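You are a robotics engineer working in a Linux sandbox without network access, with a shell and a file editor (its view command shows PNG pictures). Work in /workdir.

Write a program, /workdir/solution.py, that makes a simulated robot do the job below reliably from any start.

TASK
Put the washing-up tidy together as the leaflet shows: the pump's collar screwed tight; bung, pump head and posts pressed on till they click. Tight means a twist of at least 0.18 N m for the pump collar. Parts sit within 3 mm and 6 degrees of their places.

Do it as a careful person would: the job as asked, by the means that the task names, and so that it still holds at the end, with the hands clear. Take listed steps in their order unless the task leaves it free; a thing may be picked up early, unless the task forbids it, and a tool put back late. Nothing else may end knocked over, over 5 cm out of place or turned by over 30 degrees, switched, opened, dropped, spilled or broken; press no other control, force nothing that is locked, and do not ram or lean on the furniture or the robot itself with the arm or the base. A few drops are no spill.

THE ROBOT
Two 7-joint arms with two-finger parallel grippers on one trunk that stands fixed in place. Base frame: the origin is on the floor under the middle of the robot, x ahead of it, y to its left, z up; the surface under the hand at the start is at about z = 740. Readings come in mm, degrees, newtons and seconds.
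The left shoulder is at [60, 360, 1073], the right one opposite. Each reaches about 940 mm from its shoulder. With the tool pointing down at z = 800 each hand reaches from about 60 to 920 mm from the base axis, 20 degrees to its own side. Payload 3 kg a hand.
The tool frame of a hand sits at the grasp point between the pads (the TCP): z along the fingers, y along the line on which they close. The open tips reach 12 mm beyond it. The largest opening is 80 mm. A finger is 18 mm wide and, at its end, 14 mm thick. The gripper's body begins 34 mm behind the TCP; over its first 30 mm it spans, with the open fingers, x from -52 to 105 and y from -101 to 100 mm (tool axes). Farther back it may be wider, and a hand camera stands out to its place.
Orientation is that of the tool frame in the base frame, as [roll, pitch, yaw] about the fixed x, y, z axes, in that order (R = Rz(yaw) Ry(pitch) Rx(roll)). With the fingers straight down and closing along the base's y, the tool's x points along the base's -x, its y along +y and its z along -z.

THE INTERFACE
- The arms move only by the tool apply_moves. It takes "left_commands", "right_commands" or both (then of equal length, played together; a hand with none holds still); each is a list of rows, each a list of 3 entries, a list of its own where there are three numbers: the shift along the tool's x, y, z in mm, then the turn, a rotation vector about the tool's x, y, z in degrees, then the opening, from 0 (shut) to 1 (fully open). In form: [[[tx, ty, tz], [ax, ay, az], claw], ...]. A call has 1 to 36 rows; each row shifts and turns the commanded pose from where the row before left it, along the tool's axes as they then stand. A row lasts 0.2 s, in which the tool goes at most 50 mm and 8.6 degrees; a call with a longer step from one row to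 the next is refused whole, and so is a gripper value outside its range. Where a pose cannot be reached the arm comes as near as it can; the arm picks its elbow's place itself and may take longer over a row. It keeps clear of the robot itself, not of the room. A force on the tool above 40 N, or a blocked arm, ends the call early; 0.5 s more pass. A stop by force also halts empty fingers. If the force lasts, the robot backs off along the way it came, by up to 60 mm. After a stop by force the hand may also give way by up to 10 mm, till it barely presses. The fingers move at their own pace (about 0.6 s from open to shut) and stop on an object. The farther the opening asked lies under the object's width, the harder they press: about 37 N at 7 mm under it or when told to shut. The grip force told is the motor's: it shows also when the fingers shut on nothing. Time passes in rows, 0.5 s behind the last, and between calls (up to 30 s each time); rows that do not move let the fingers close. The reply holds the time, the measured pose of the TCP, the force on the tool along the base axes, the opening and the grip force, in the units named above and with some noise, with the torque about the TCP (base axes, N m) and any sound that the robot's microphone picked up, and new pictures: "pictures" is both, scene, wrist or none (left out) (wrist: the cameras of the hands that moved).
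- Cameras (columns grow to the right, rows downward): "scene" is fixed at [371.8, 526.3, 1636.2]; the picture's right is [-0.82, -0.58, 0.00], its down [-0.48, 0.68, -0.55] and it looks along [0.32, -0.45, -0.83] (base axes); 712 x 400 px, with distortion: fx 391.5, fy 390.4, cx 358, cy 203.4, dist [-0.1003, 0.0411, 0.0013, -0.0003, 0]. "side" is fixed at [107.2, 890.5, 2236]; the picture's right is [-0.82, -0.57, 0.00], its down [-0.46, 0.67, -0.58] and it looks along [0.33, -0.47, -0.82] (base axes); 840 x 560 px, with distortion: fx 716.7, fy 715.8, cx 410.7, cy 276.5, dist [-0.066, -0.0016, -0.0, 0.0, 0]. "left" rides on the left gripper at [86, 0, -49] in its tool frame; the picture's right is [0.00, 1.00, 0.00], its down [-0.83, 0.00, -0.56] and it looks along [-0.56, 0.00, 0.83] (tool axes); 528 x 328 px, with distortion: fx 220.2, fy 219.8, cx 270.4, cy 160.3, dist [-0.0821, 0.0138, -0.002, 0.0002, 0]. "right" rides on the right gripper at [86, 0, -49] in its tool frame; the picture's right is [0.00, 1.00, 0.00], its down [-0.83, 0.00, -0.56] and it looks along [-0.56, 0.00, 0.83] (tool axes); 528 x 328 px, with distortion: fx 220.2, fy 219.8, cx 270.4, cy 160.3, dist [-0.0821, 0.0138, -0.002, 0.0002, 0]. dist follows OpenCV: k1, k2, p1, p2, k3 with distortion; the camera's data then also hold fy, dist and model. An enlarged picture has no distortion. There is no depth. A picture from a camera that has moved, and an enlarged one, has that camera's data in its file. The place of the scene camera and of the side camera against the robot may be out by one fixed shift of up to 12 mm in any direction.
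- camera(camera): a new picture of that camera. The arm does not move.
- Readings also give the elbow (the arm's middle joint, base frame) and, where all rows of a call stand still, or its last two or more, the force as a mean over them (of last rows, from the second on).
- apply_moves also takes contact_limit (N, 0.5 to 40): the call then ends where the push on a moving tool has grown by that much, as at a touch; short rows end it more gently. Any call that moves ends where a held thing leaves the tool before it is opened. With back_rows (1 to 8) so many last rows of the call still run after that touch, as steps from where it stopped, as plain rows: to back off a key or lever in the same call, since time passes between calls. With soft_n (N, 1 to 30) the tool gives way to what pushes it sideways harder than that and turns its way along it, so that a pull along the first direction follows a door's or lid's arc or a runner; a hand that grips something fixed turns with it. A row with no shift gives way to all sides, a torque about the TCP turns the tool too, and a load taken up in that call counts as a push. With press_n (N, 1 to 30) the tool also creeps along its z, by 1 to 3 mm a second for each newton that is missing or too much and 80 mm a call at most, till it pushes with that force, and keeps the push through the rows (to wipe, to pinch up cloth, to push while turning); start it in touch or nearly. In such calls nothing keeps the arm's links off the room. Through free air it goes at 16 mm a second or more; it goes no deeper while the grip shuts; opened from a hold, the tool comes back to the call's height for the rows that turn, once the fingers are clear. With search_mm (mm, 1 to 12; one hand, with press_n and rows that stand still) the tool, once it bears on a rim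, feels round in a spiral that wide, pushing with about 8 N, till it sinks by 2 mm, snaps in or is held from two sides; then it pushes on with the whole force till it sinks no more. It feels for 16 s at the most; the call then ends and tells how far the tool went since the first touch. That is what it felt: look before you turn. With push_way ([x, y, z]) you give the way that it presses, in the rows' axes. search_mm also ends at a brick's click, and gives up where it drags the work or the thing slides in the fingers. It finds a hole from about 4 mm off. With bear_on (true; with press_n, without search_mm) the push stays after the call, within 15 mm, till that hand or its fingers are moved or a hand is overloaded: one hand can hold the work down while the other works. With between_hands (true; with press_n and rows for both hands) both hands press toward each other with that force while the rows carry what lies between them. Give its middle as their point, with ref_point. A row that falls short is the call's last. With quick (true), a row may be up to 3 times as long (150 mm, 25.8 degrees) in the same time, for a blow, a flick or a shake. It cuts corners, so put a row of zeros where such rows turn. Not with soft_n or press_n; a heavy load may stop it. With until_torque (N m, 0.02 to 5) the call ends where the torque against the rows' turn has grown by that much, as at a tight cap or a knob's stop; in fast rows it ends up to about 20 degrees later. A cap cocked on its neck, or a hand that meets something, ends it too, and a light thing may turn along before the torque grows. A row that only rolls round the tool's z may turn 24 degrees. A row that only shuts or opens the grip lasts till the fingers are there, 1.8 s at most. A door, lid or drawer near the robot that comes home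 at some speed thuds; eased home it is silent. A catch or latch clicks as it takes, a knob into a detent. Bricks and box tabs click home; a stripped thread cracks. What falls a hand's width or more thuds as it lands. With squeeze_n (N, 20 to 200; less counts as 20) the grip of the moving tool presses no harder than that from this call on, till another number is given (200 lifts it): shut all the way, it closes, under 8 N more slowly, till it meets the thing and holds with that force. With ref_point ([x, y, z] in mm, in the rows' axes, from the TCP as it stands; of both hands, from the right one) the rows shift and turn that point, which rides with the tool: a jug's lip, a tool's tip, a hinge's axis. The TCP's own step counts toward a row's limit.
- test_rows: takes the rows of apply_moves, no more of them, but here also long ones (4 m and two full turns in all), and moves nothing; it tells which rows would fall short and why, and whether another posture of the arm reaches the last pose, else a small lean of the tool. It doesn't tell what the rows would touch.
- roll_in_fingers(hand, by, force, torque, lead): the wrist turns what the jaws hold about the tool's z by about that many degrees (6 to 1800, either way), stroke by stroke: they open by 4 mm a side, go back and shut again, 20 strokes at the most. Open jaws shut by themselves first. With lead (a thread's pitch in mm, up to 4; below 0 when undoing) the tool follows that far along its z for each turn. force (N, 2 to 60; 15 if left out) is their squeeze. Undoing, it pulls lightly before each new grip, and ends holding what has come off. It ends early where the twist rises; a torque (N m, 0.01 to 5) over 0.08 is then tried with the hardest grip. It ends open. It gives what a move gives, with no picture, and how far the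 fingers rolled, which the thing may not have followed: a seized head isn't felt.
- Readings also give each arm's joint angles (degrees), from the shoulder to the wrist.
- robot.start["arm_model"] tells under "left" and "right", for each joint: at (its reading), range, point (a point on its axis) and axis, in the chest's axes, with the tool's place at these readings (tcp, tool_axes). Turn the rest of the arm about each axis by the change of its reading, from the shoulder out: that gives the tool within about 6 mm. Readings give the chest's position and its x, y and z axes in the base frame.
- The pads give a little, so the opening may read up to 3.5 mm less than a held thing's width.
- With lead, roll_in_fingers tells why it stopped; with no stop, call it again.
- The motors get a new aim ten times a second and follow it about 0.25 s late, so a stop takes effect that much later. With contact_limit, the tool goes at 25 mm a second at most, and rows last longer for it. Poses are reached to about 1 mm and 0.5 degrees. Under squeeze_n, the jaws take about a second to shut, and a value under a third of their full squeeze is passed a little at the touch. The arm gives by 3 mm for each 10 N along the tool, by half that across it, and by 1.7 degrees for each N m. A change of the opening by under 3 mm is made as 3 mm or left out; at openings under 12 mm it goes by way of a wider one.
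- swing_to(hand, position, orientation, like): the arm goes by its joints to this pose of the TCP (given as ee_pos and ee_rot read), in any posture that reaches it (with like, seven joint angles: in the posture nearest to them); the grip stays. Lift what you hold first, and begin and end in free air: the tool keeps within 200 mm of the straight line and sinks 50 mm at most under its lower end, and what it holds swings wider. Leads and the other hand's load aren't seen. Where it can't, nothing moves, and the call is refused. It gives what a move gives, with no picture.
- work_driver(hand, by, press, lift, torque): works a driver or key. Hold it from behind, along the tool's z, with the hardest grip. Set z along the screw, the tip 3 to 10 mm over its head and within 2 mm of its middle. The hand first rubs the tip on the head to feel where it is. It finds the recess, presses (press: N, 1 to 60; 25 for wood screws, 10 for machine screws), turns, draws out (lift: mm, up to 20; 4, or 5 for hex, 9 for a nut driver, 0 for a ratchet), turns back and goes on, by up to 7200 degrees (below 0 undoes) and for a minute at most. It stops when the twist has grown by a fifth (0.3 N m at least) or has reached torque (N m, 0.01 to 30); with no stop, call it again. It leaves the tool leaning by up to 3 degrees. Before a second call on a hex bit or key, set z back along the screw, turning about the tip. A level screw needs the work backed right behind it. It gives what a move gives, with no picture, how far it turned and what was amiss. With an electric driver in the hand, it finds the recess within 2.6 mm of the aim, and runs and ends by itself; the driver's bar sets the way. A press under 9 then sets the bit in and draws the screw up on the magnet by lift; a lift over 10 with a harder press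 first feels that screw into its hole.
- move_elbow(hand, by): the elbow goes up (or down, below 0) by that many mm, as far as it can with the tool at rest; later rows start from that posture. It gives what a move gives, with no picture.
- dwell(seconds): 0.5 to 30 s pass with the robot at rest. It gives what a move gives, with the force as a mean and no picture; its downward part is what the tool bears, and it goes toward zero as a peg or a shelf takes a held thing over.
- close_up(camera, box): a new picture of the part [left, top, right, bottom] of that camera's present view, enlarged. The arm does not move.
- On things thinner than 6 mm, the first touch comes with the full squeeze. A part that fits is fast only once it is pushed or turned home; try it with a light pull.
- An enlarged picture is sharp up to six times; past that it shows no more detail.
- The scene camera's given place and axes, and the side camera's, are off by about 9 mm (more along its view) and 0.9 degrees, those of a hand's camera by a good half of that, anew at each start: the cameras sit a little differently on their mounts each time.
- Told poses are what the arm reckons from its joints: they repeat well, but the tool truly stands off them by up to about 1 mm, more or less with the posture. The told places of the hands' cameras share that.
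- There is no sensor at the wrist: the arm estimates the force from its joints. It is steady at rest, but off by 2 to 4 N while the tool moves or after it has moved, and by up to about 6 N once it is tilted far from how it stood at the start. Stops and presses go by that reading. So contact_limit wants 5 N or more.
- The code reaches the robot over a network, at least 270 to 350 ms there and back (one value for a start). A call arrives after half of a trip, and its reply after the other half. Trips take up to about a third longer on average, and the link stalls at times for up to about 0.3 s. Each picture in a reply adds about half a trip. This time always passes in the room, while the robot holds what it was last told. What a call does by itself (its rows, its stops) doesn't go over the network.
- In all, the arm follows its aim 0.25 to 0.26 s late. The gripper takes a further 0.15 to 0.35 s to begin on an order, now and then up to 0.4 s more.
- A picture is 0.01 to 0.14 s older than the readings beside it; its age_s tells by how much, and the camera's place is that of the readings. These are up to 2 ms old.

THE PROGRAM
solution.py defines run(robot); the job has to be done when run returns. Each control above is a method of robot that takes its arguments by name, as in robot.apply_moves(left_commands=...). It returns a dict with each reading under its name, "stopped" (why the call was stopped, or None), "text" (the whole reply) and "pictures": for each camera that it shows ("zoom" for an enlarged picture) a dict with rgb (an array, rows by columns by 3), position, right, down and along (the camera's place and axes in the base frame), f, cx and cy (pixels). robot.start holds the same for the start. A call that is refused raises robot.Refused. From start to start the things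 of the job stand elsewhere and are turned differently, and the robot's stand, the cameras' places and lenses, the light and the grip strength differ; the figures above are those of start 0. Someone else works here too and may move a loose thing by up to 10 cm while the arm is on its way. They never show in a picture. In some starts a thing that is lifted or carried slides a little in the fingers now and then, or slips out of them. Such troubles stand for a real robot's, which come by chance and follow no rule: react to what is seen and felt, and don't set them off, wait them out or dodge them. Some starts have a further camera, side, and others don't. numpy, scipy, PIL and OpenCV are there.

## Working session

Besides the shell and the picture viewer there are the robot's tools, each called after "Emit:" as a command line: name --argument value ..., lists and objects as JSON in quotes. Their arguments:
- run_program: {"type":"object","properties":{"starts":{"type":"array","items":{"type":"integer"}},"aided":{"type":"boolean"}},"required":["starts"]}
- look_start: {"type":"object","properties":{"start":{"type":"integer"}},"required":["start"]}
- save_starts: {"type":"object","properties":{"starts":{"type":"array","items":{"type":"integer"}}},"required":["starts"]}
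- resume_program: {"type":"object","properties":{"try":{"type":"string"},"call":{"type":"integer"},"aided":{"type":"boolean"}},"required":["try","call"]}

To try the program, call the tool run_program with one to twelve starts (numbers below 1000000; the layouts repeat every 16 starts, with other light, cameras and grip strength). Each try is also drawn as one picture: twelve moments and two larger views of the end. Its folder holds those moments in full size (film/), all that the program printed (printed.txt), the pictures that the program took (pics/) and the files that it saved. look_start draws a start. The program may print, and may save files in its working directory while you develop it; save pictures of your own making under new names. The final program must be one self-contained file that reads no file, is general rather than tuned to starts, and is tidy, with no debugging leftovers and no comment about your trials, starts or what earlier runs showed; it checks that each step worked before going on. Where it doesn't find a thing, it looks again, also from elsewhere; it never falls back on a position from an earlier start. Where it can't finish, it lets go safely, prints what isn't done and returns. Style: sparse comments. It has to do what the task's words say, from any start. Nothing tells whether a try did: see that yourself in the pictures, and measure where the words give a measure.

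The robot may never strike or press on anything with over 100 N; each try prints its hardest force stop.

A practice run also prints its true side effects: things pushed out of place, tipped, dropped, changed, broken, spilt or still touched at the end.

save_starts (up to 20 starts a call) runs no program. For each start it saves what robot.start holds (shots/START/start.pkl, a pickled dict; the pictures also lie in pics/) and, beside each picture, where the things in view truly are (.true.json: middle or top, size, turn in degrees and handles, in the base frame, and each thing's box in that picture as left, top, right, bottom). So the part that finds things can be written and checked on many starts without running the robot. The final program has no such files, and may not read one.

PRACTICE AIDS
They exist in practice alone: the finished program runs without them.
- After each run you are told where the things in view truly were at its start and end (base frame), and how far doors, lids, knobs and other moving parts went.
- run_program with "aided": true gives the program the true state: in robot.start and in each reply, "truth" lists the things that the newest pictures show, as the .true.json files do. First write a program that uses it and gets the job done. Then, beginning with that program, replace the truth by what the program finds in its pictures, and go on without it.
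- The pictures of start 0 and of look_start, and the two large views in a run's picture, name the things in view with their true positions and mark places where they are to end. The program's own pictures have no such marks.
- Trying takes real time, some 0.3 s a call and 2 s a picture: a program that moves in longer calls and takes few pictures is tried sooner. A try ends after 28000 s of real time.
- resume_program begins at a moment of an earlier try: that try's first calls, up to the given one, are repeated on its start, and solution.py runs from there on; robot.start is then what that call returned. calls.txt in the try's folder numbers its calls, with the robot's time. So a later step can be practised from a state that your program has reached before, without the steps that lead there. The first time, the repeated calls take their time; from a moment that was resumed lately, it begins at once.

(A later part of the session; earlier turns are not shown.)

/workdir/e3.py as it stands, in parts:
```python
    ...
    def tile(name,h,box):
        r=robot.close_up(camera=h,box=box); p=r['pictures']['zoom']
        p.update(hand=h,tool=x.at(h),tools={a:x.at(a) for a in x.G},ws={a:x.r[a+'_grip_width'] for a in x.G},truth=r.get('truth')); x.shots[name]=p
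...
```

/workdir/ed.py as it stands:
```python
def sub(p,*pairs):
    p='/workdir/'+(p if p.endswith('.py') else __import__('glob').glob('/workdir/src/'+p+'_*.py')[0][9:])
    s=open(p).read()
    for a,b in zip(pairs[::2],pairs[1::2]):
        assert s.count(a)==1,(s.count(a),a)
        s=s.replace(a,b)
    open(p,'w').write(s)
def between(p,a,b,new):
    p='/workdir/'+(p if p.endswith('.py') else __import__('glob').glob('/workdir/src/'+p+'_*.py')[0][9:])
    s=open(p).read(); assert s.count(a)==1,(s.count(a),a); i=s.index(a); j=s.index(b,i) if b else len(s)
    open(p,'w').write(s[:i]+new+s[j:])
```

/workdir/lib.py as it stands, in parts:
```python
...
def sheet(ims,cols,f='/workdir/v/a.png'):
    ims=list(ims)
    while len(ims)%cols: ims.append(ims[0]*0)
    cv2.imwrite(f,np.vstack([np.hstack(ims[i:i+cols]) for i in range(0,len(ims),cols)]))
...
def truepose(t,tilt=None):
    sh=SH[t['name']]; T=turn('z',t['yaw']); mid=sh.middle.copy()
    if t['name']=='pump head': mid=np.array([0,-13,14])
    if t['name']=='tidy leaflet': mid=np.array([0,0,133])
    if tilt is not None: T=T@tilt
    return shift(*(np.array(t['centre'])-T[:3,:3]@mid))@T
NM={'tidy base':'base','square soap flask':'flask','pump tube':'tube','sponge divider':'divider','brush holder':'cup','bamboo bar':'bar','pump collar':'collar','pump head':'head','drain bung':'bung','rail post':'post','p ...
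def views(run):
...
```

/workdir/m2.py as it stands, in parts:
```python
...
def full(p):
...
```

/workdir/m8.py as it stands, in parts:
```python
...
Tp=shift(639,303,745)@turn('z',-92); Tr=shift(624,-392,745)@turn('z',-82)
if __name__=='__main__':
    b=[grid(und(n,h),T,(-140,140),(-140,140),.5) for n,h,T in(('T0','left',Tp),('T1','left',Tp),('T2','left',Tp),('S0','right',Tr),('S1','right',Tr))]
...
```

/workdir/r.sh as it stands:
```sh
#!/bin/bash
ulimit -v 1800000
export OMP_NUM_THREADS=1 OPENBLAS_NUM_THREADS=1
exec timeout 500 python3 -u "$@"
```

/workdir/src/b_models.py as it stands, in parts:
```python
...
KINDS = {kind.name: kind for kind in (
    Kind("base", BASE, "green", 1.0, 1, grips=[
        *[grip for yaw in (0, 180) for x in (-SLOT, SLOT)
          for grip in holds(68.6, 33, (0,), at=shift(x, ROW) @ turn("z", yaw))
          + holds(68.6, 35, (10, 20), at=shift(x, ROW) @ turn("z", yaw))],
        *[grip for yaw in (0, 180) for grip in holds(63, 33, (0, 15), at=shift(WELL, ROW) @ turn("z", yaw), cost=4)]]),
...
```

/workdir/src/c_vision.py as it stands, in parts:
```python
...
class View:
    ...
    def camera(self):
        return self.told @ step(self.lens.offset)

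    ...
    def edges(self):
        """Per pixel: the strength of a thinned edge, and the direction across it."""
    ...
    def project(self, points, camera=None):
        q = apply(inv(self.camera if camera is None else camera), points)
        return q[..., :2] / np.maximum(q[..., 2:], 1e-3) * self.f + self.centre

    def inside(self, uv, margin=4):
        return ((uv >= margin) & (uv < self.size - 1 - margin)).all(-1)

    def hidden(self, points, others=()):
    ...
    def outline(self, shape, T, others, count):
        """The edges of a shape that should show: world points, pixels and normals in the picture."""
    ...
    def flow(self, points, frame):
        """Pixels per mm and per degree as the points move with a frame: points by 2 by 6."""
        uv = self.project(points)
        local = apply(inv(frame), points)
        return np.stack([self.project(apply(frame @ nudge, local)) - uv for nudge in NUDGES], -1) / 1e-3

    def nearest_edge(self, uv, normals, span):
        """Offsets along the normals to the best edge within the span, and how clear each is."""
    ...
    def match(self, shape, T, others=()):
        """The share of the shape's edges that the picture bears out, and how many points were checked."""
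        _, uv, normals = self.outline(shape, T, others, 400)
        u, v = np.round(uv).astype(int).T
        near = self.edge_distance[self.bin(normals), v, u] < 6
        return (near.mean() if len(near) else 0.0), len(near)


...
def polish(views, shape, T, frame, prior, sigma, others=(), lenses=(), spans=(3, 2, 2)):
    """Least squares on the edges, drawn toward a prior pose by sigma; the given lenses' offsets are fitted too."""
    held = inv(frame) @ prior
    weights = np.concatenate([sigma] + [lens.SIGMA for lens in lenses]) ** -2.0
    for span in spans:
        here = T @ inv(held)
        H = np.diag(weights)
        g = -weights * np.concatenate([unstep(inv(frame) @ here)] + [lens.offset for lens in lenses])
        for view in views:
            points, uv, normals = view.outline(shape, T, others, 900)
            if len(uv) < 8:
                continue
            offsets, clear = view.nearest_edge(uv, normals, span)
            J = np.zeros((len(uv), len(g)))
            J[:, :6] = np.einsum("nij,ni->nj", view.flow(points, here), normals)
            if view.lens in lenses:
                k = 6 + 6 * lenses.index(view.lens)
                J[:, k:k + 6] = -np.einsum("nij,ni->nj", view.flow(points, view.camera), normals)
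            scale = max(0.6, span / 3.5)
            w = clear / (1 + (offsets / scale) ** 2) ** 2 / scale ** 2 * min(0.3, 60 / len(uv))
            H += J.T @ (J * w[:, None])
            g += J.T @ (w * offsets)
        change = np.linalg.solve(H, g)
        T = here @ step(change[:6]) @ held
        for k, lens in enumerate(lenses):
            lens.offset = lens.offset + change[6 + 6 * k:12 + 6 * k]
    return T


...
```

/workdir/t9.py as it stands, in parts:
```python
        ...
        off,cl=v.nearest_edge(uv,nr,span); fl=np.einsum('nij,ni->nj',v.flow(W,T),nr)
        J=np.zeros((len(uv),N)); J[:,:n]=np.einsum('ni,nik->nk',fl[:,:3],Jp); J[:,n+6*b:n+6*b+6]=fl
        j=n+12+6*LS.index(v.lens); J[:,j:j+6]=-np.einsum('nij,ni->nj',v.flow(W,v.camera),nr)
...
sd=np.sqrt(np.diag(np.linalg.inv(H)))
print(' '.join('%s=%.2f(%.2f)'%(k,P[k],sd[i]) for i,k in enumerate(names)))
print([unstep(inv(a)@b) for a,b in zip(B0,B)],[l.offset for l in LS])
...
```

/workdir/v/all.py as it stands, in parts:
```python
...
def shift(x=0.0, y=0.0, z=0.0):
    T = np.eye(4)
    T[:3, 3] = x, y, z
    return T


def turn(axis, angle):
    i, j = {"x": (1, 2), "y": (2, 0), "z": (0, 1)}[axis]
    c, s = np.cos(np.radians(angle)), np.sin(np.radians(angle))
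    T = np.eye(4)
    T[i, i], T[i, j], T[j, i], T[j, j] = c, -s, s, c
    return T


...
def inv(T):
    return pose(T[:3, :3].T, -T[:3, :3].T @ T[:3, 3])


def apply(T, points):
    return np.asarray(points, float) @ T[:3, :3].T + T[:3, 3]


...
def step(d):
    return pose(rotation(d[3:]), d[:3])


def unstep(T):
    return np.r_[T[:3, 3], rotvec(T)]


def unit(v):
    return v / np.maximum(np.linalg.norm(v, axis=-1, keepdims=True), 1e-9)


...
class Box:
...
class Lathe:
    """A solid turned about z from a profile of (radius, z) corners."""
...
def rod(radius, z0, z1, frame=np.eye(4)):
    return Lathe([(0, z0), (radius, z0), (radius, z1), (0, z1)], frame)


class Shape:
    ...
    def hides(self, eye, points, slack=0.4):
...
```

View /workdir/v/a.png

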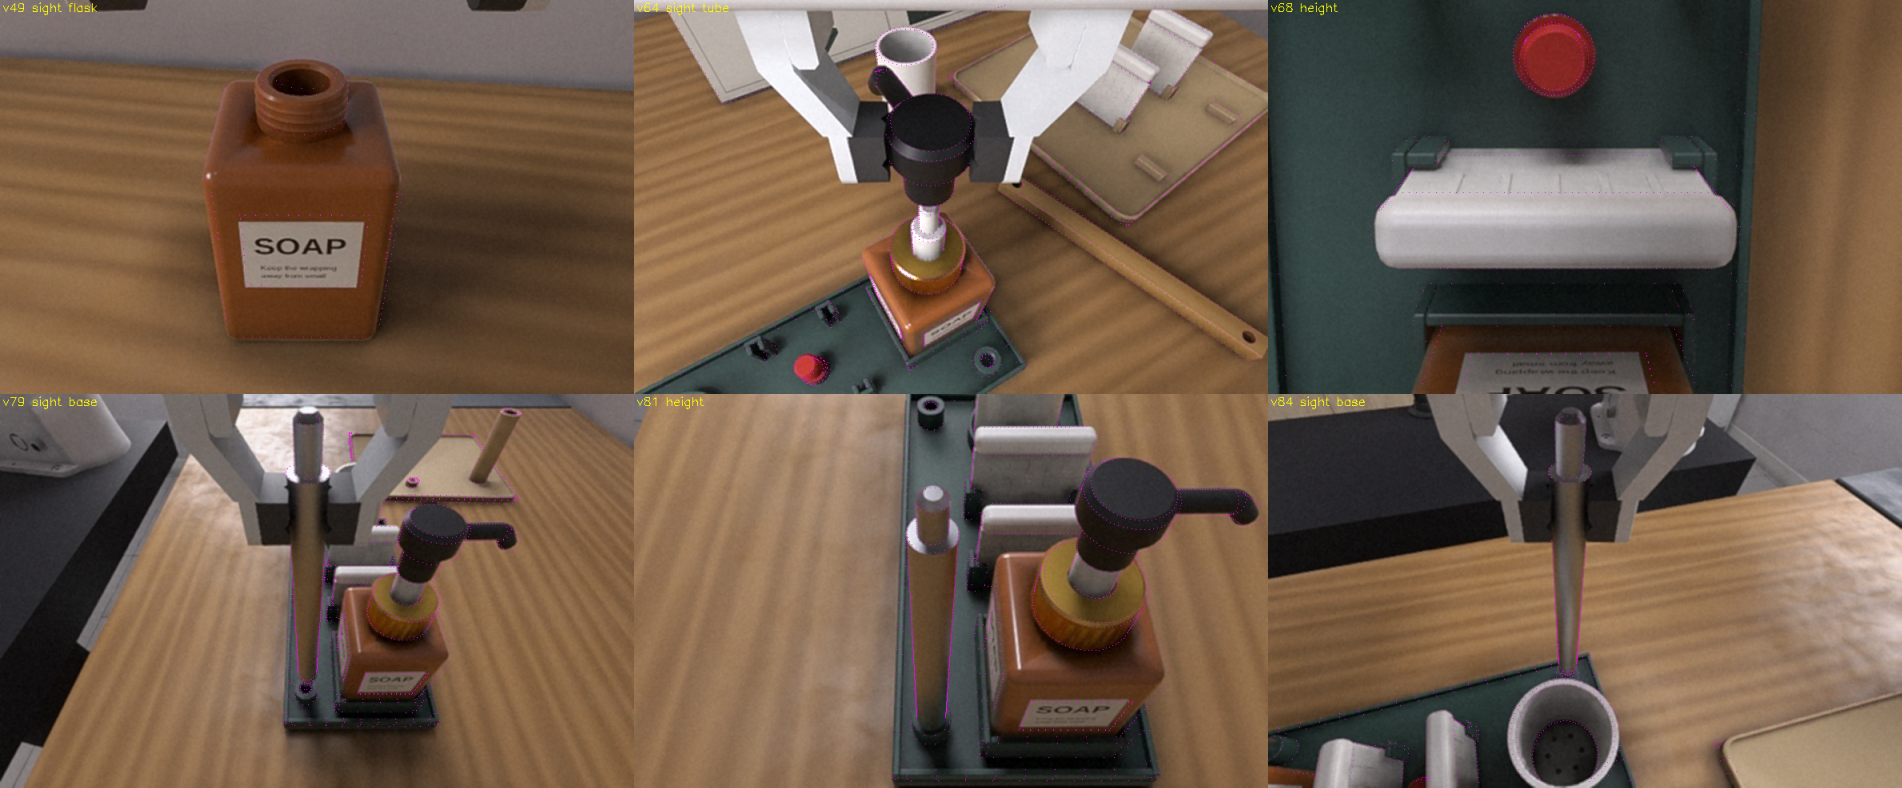

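```bash
cd /workdir && cat > pf.py <<'EOF'
from lib import *
import sys
def raw(shape,eye,pitch):
    return [(lambda p,t:(apply(s.frame,p),t@s.frame[:3,:3].T))(*s.edges(apply(b,eye),pitch)) for s,b in zip(shape.solids,shape.backs)]
def linear(mk,p,eye,pitch):
    sh=mk(p); r0=raw(sh,eye,pitch); J={}
    for k in p:
        for e in(1e-4,-1e-4):
            r1=raw(mk({**p,k:p[k]+e}),eye,pitch)
            if all(len(a[0])==len(b[0]) for a,b in zip(r0,r1)): J[k]=np.vstack([(b[0]-a[0])/e for a,b in zip(r0,r1)]); break
        else: J[k]=np.zeros((sum(len(a[0]) for a in r0),3))
    pts=np.vstack([a[0] for a in r0]); tan=np.vstack([a[1] for a in r0]); seen=~sh.hides(eye,pts)
    return pts[seen],tan[seen],np.stack([J[k][seen] for k in p],-1)
def gather(runs,name,fmin=1.9):
    out=[]
    for run in runs:
        V,L=views(run); n0=min(v.n for v in V.values() if v.d['load']=='bung' )-1
        for v in V.values():
            if v.n<n0: continue
            for t in v.d['truth']:
                if NM.get(t['name'])!=name or t['tilt']>0: continue
                sh=KINDS[name].shape; T=truepose(t); d=np.linalg.norm(v.camera[:3,3]-t['centre'])
                if v.f/d<fmin: continue
                oth=[(KINDS[k].shape,P) for k,P in v.d['things'] if k!=v.d['load'] and not(k==name and np.linalg.norm(P[:3,3]-T[:3,3])<12)]
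                if v.d['load'] and v.d['load']!=name: oth.append((KINDS[v.d['load']].shape,v.d['at']@v.d['held']))
                if v.match(sh,T,oth)[1]>50: out.append([v,T,oth,T.copy()])
    return out
def pfit(mk,P,obs,spans=(6,5,4,3,3,2.5,2.5),sp=1.5,pitch=.8):
    names=list(P); P0=dict(P); n=len(names); N=n+6*len(obs)
    for span in spans:
        w=np.r_[np.full(n,sp**-2),np.tile(np.array([.5,.5,.5,.25,.25,.4])**-2,len(obs))]; H=np.diag(w)
        mid=shift(*mk(P).middle)
        g=-w*np.r_[[P[k]-P0[k] for k in names],np.concatenate([unstep(inv(o[3]@mid)@o[1]@mid) for o in obs])]; res=[]
        for b,(v,T,oth,_) in enumerate(obs):
            pts,tan,Jp=linear(mk,P,apply(inv(T),v.camera[:3,3]),pitch); W=apply(T,pts); uv=v.project(W)
            keep=np.flatnonzero(v.inside(uv)); keep=keep[~v.hidden(W[keep],oth)]; W,uv,Jp=W[keep],uv[keep],Jp[keep]
            al=unit(v.project(W+.1*tan[keep]@T[:3,:3].T)-uv); nr=np.c_[-al[:,1],al[:,0]]
            off,cl=v.nearest_edge(uv,nr,span); fl=np.einsum('nij,ni->nj',v.flow(W,T@mid),nr)
            J=np.zeros((len(uv),N)); J[:,:n]=np.einsum('ni,nik->nk',fl[:,:3],Jp); J[:,n+6*b:n+6*b+6]=fl
            sc=max(.8,span/3); ww=cl/(1+(off/sc)**2)**2/sc**2*.03; H+=J.T@(J*ww[:,None]); g+=J.T@(ww*off); res.append(np.mean((abs(off)<1)&(cl>.1)))
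        d=np.linalg.solve(H,g)
        for i,k in enumerate(names): P[k]+=d[i]
        for b,o in enumerate(obs): o[1]=o[1]@mid@step(d[n+6*b:n+6*b+6])@inv(mid)
    sd=np.sqrt(np.diag(np.linalg.inv(H)))
    print(' '.join('%s=%.2f(%.2f)'%(k,P[k],sd[i]) for i,k in enumerate(names)))
    for o,r in zip(obs,res): print('  ',o[0].n,o[0].d['hand'],o[0].d['load'],'%.2f'%r,unstep(inv(o[3]@mid)@o[1]@mid))
    return mk(P)
def crop(v,sh,T,oth,size=(300,420),pts=None):
    uv=v.project(apply(T,sh.corners if pts is None else pts)); lo,hi=np.clip(uv.min(0)-8,0,v.size),np.clip(uv.max(0)+8,0,v.size); c=(lo+hi)/2; s=min(size[0]/(hi-lo)[0],size[1]/(hi-lo)[1])
    M=np.array([[-s,0,size[0]/2+s*c[0]],[0,-s,size[1]/2+s*c[1]]]); im=cv2.warpAffine(v.rgb[:,:,::-1],M,size,flags=cv2.INTER_CUBIC)
    im=np.uint8(255*(im/255)**.7)
    _,uv,_=v.outline(sh,T,oth,1500)
    for u in np.round(uv@M[:,:2].T+M[:,2]).astype(int): cv2.circle(im,tuple(map(int,u)),1,(255,0,255),-1) if 0 else cv2.rectangle(im,tuple(map(int,u)),tuple(map(int,u+1)),(255,0,255),-1)
    cv2.putText(im,str(v.n),(3,14),0,.5,(0,255,255),1); return im
MK=dict(
post=(lambda p:Shape(Lathe([(0,0),(p['t0'],0),(p['r0'],p['c0']),(p['r0'],p['s0']),(p['r'],p['s0']),(p['r'],p['s1']),(p['r1'],p['s1']),(p['r1'],p['c1']),(p['t1'],p['top']),(0,p['top'])])),dict(t0=3,r0=4,c0=1.2,s0=13,r=6.5,s1=150,r1=4,c1=161.8,t1=3,top=163)),
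tube=(lambda p:Shape(Lathe([(0,0),(p['r0'],0),(p['r0'],p['z1']),(p['r1'],p['z2']),(p['r1'],p['z3']),(p['rf'],p['z3']),(p['rf'],p['z4']),(p['r2'],p['z4']),(p['r2'],p['z5']),(p['r3'],p['z6']),(p['r4'],p['z6']),(p['r4'],p['z7']),(p['r5'],p['top']),(0,p['top'])])),dict(r0=2.9,z1=45.5,r1=7.8,z2=53,z3=82,rf=13.5,z4=85,r2=7.3,z5=104,r3=6.4,z6=105,r4=4,z7=119,r5=3,top=120)),
head=(lambda p:Shape(Lathe([(0,13),(4.3,13),(4.3,p['z0']),(p['r0'],p['z0']),(p['r0'],p['z1']),(p['r1'],p['z1']),(p['r1'],p['z2']),(p['r2'],p['top']),(0,p['top'])]),rod(p['rs'],10,p['l'],shift(z=p['zs'])@turn('x',90)),rod(p['rs'],1,p['l2'],shift(0,-p['l'],p['zs'])@turn('x',p['a']*5))),dict(z0=0,r0=9,z1=16,r1=13,z2=26.2,r2=11.4,top=28,rs=3.5,l=29,zs=22,l2=10,a=25)),
divider=(lambda p:Shape(Box((-p['x'],p['x']),(-p['y'],p['y']),(p['z0'],p['top']),p['r']),Box((-p['t'],p['t']),(-p['w'],p['w']),(p['b'],p['z0']+1))),dict(x=6,y=31,z0=52,top=64,r=4,t=2,w=31,b=0)),
flask=(lambda p:Shape(Box((-p['x'],p['x']),(-p['x'],p['x']),(p['b'],p['sh']),p['r']),Lathe([(p['ro'],p['sh']),(p['ro'],p['top']),(p['ri'],p['top']),(p['ri'],p['sh'])]),*[Box((-p['lw'],p['lw']),(p['x']-.05,p['x']+.1),(p['l0'],p['l1']),frame=turn('z',a)) for a in(0,90,180,270)]),dict(x=28,b=0,sh=83,r=4.6,ro=13.2,ri=9.4,top=96,lw=18.5,l0=33.5,l1=65.3)),
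bung=(lambda p:Shape(Lathe([(0,0),(3,0),(4,1),(p['r0'],p['z0']),(p['rf'],p['z0']),(p['rf'],p['z1']),(p['r1'],p['z1']),(p['r1'],p['z2']),(p['r2'],p['top']),(0,p['top'])])),dict(r0=4,z0=7,rf=9,z1=10,r1=7,z2=24.8,r2=6,top=26)),
collar=(lambda p:Shape(Lathe([(14.5,15),(14.5,p['b']),(p['r'],p['b']),(p['r'],p['z1']),(p['r1'],p['top']),(p['ri'],p['top']),(p['ri'],15),(14.5,15)])),dict(b=0,r=18,z1=16.8,r1=16.8,top=18,ri=7.8)),
cup=(lambda p:Shape(Lathe([(0,p['b']),(p['r0'],p['b']),(p['r'],p['top']),(p['ri'],p['top']),(p['ri'],p['f']),(0,p['f'])])),dict(b=0,r0=26,r=26,ri=23,top=78,f=3)),
bar=(lambda p:Shape(Box((-p['x'],p['x']),(-p['y'],p['y']),(p['b'],p['top'])),*[Lathe([(p['r'],p['top']+.02),(p['r'],p['b']-.02)],shift(s*p['h'])) for s in(1,-1)]),dict(x=118,y=9,b=0,top=12,r=4.8,h=105)))
if __name__=='__main__':
    ims=[]
    for name in sys.argv[2:]:
        obs=gather(sys.argv[1].split(','),name); obs.sort(key=lambda o:-o[0].f/np.linalg.norm(o[0].camera[:3,3]-o[1][:3,3])); obs=obs[:10]; print(name)
        sh=pfit(MK[name][0],dict(MK[name][1]),obs); row=[crop(v,sh,T,oth) for v,T,oth,_ in obs[:6]]; ims+=row+[row[0]*0]*(6-len(row))
    sheet(ims,6)
EOF
./r.sh pf.py 014 post tube head
```

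```text
post
t0=3.00(1.50) r0=3.96(1.12) c0=1.22(1.47) s0=12.98(1.34) r=6.45(0.05) s1=148.73(0.47) r1=3.97(0.09) c1=161.73(0.49) t1=2.88(0.32) top=163.05(0.52)
   82 right None 0.89 [-0.52  0.08  0.03 -0.01 -0.09 -0.  ]
   78 right None 0.89 [-0.01 -0.17 -0.15  0.07 -0.09  0.  ]
   78 right None 0.87 [-0.1   0.01  0.02  0.05 -0.07 -0.  ]
   81 right None 0.85 [ 0.46 -0.1  -0.04  0.01 -0.09  0.  ]
   86 right None 0.88 [ 0.78 -0.08 -0.01 -0.   -0.03  0.  ]
tube
r0=2.90(1.50) z1=45.50(1.50) r1=7.80(1.50) z2=53.00(1.50) z3=82.11(0.57) rf=13.61(0.11) z4=85.20(0.44) r2=7.48(0.06) z5=104.88(0.36) r3=6.44(0.12) z6=105.95(0.36) r4=3.99(0.06) z7=118.65(0.36) r5=2.82(0.14) top=119.95(0.35)
   62 right None 0.91 [ 0.14  0.08 -0.11 -0.01  0.03  0.  ]
   60 left None 0.91 [ 0.12 -0.23  0.15  0.05  0.02 -0.  ]
   61 right None 0.89 [ 0.12  0.12 -0.11 -0.02  0.02 -0.  ]
   55 left None 0.90 [-0.2   0.3   0.03 -0.03 -0.01 -0.  ]
   57 left None 0.95 [ 0.23 -0.    0.13 -0.01  0.04 -0.  ]
   59 left collar 0.85 [ 0.19  0.12  0.09 -0.01  0.03  0.  ]
head
z0=0.44(0.78) r0=8.69(0.28) z1=16.70(0.69) r1=12.86(0.08) z2=26.21(0.39) r2=10.90(0.11) top=28.30(0.37) rs=3.41(0.08) l=29.30(0.60) zs=22.29(0.42) l2=9.97(0.76) a=25.69(0.67)
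   46 left None 0.22 [-0.25 -0.26 -0.23  0.   -0.01 -0.  ]
   63 left None 0.82 [-0.12 -0.38  0.16  0.03 -0.01 -0.02]
   65 left None 0.78 [-0.19 -0.22  0.15  0.01 -0.    0.02]
   81 right None 0.75 [-0.22 -0.49  0.02  0.01 -0.01  0.03]
   64 left head 0.77 [ 0.21 -0.24  0.08 -0.01  0.   -0.08]
   55 left None 0.67 [ 0.05 -0.03  0.01 -0.    0.01 -0.03]
```

View /workdir/v/a.png

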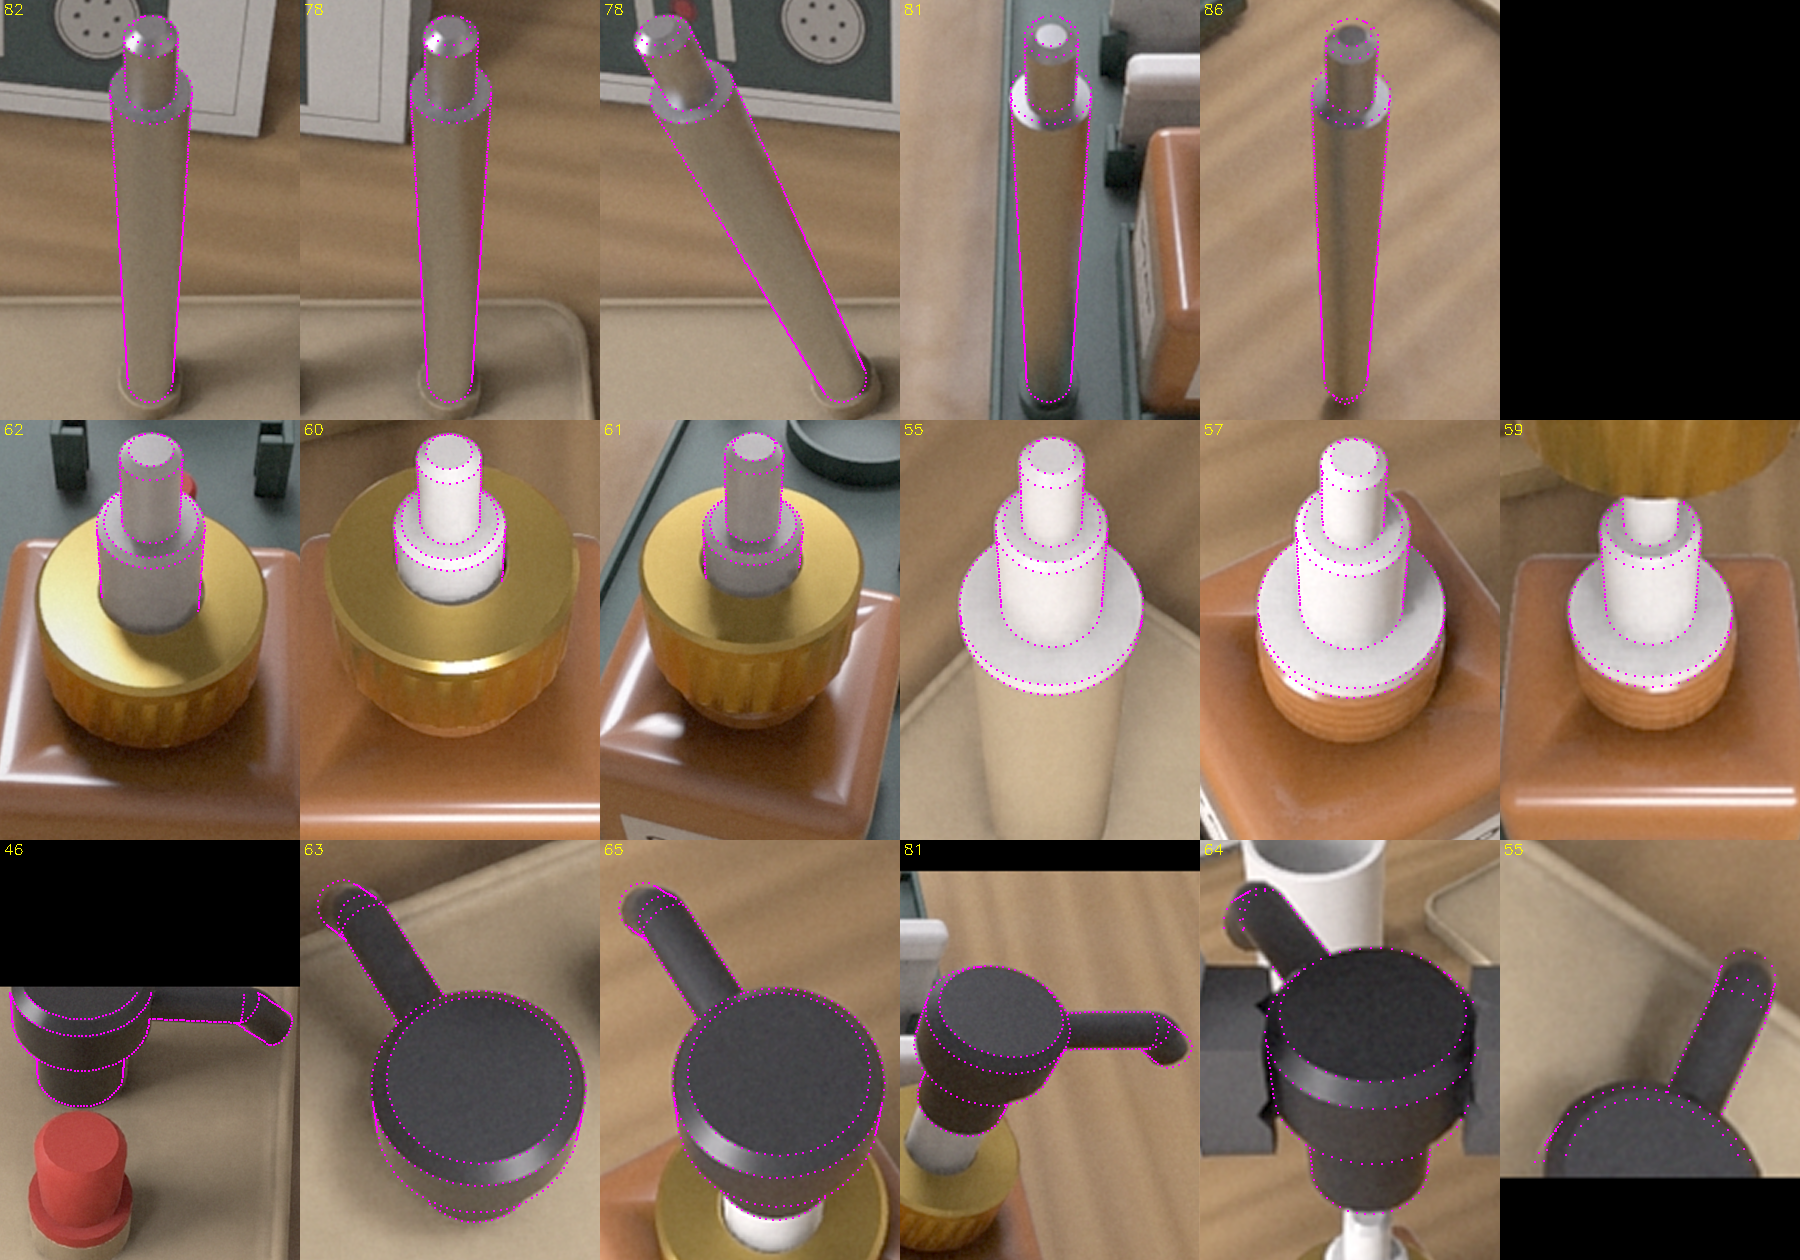

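```bash
cd /workdir && python3 - <<'EOF'
from ed import sub
sub('pf.py',"(p['r'],p['s1']),(p['r1'],p['s1']),","(p['r'],p['s1']),(p['r2'],p['s2']),(p['r1'],p['s2']),","s1=150,r1=4,c1=161.8,t1=3","s1=148,r2=5.5,s2=149,r1=4,c1=161.5,t1=2.5","s0=13,r=6.5","s0=12,r=6.5")
EOF
./r.sh pf.py 014 post divider flask bung collar cup | grep -v "^   " ; python3 -c "
import cv2; i=cv2.imread('/workdir/v/a.png'); cv2.imwrite('/workdir/v/a.png',i[:1260])"
```

```text
post
t0=3.00(1.50) r0=3.92(1.14) c0=1.23(1.47) s0=11.73(1.34) r=6.45(0.05) s1=148.23(0.49) r2=6.35(0.21) s2=148.48(0.50) r1=3.98(0.09) c1=161.40(0.45) t1=2.19(0.24) top=163.30(0.50)
divider
x=6.04(0.14) y=31.16(0.38) z0=52.34(1.07) top=64.04(0.82) r=3.98(0.85) t=1.62(0.30) w=31.27(0.26) b=0.12(1.31)
flask
x=28.15(0.08) b=0.10(0.59) sh=82.92(0.30) r=6.05(0.34) ro=13.85(0.10) ri=8.70(0.22) top=95.79(0.27) lw=18.04(0.06) l0=35.45(0.37) l1=65.65(0.28)
bung
r0=4.00(1.50) z0=6.90(0.58) rf=9.04(0.17) z1=10.07(0.51) r1=7.05(0.17) z2=24.44(0.63) r2=5.98(0.15) top=25.75(0.42)
collar
b=0.36(0.35) r=17.92(0.06) z1=16.76(0.29) r1=16.94(0.07) top=17.87(0.28) ri=8.13(0.10)
cup
b=0.68(0.91) r0=26.11(0.16) r=25.88(0.11) ri=22.93(0.12) top=77.54(0.38) f=2.87(1.33)
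```

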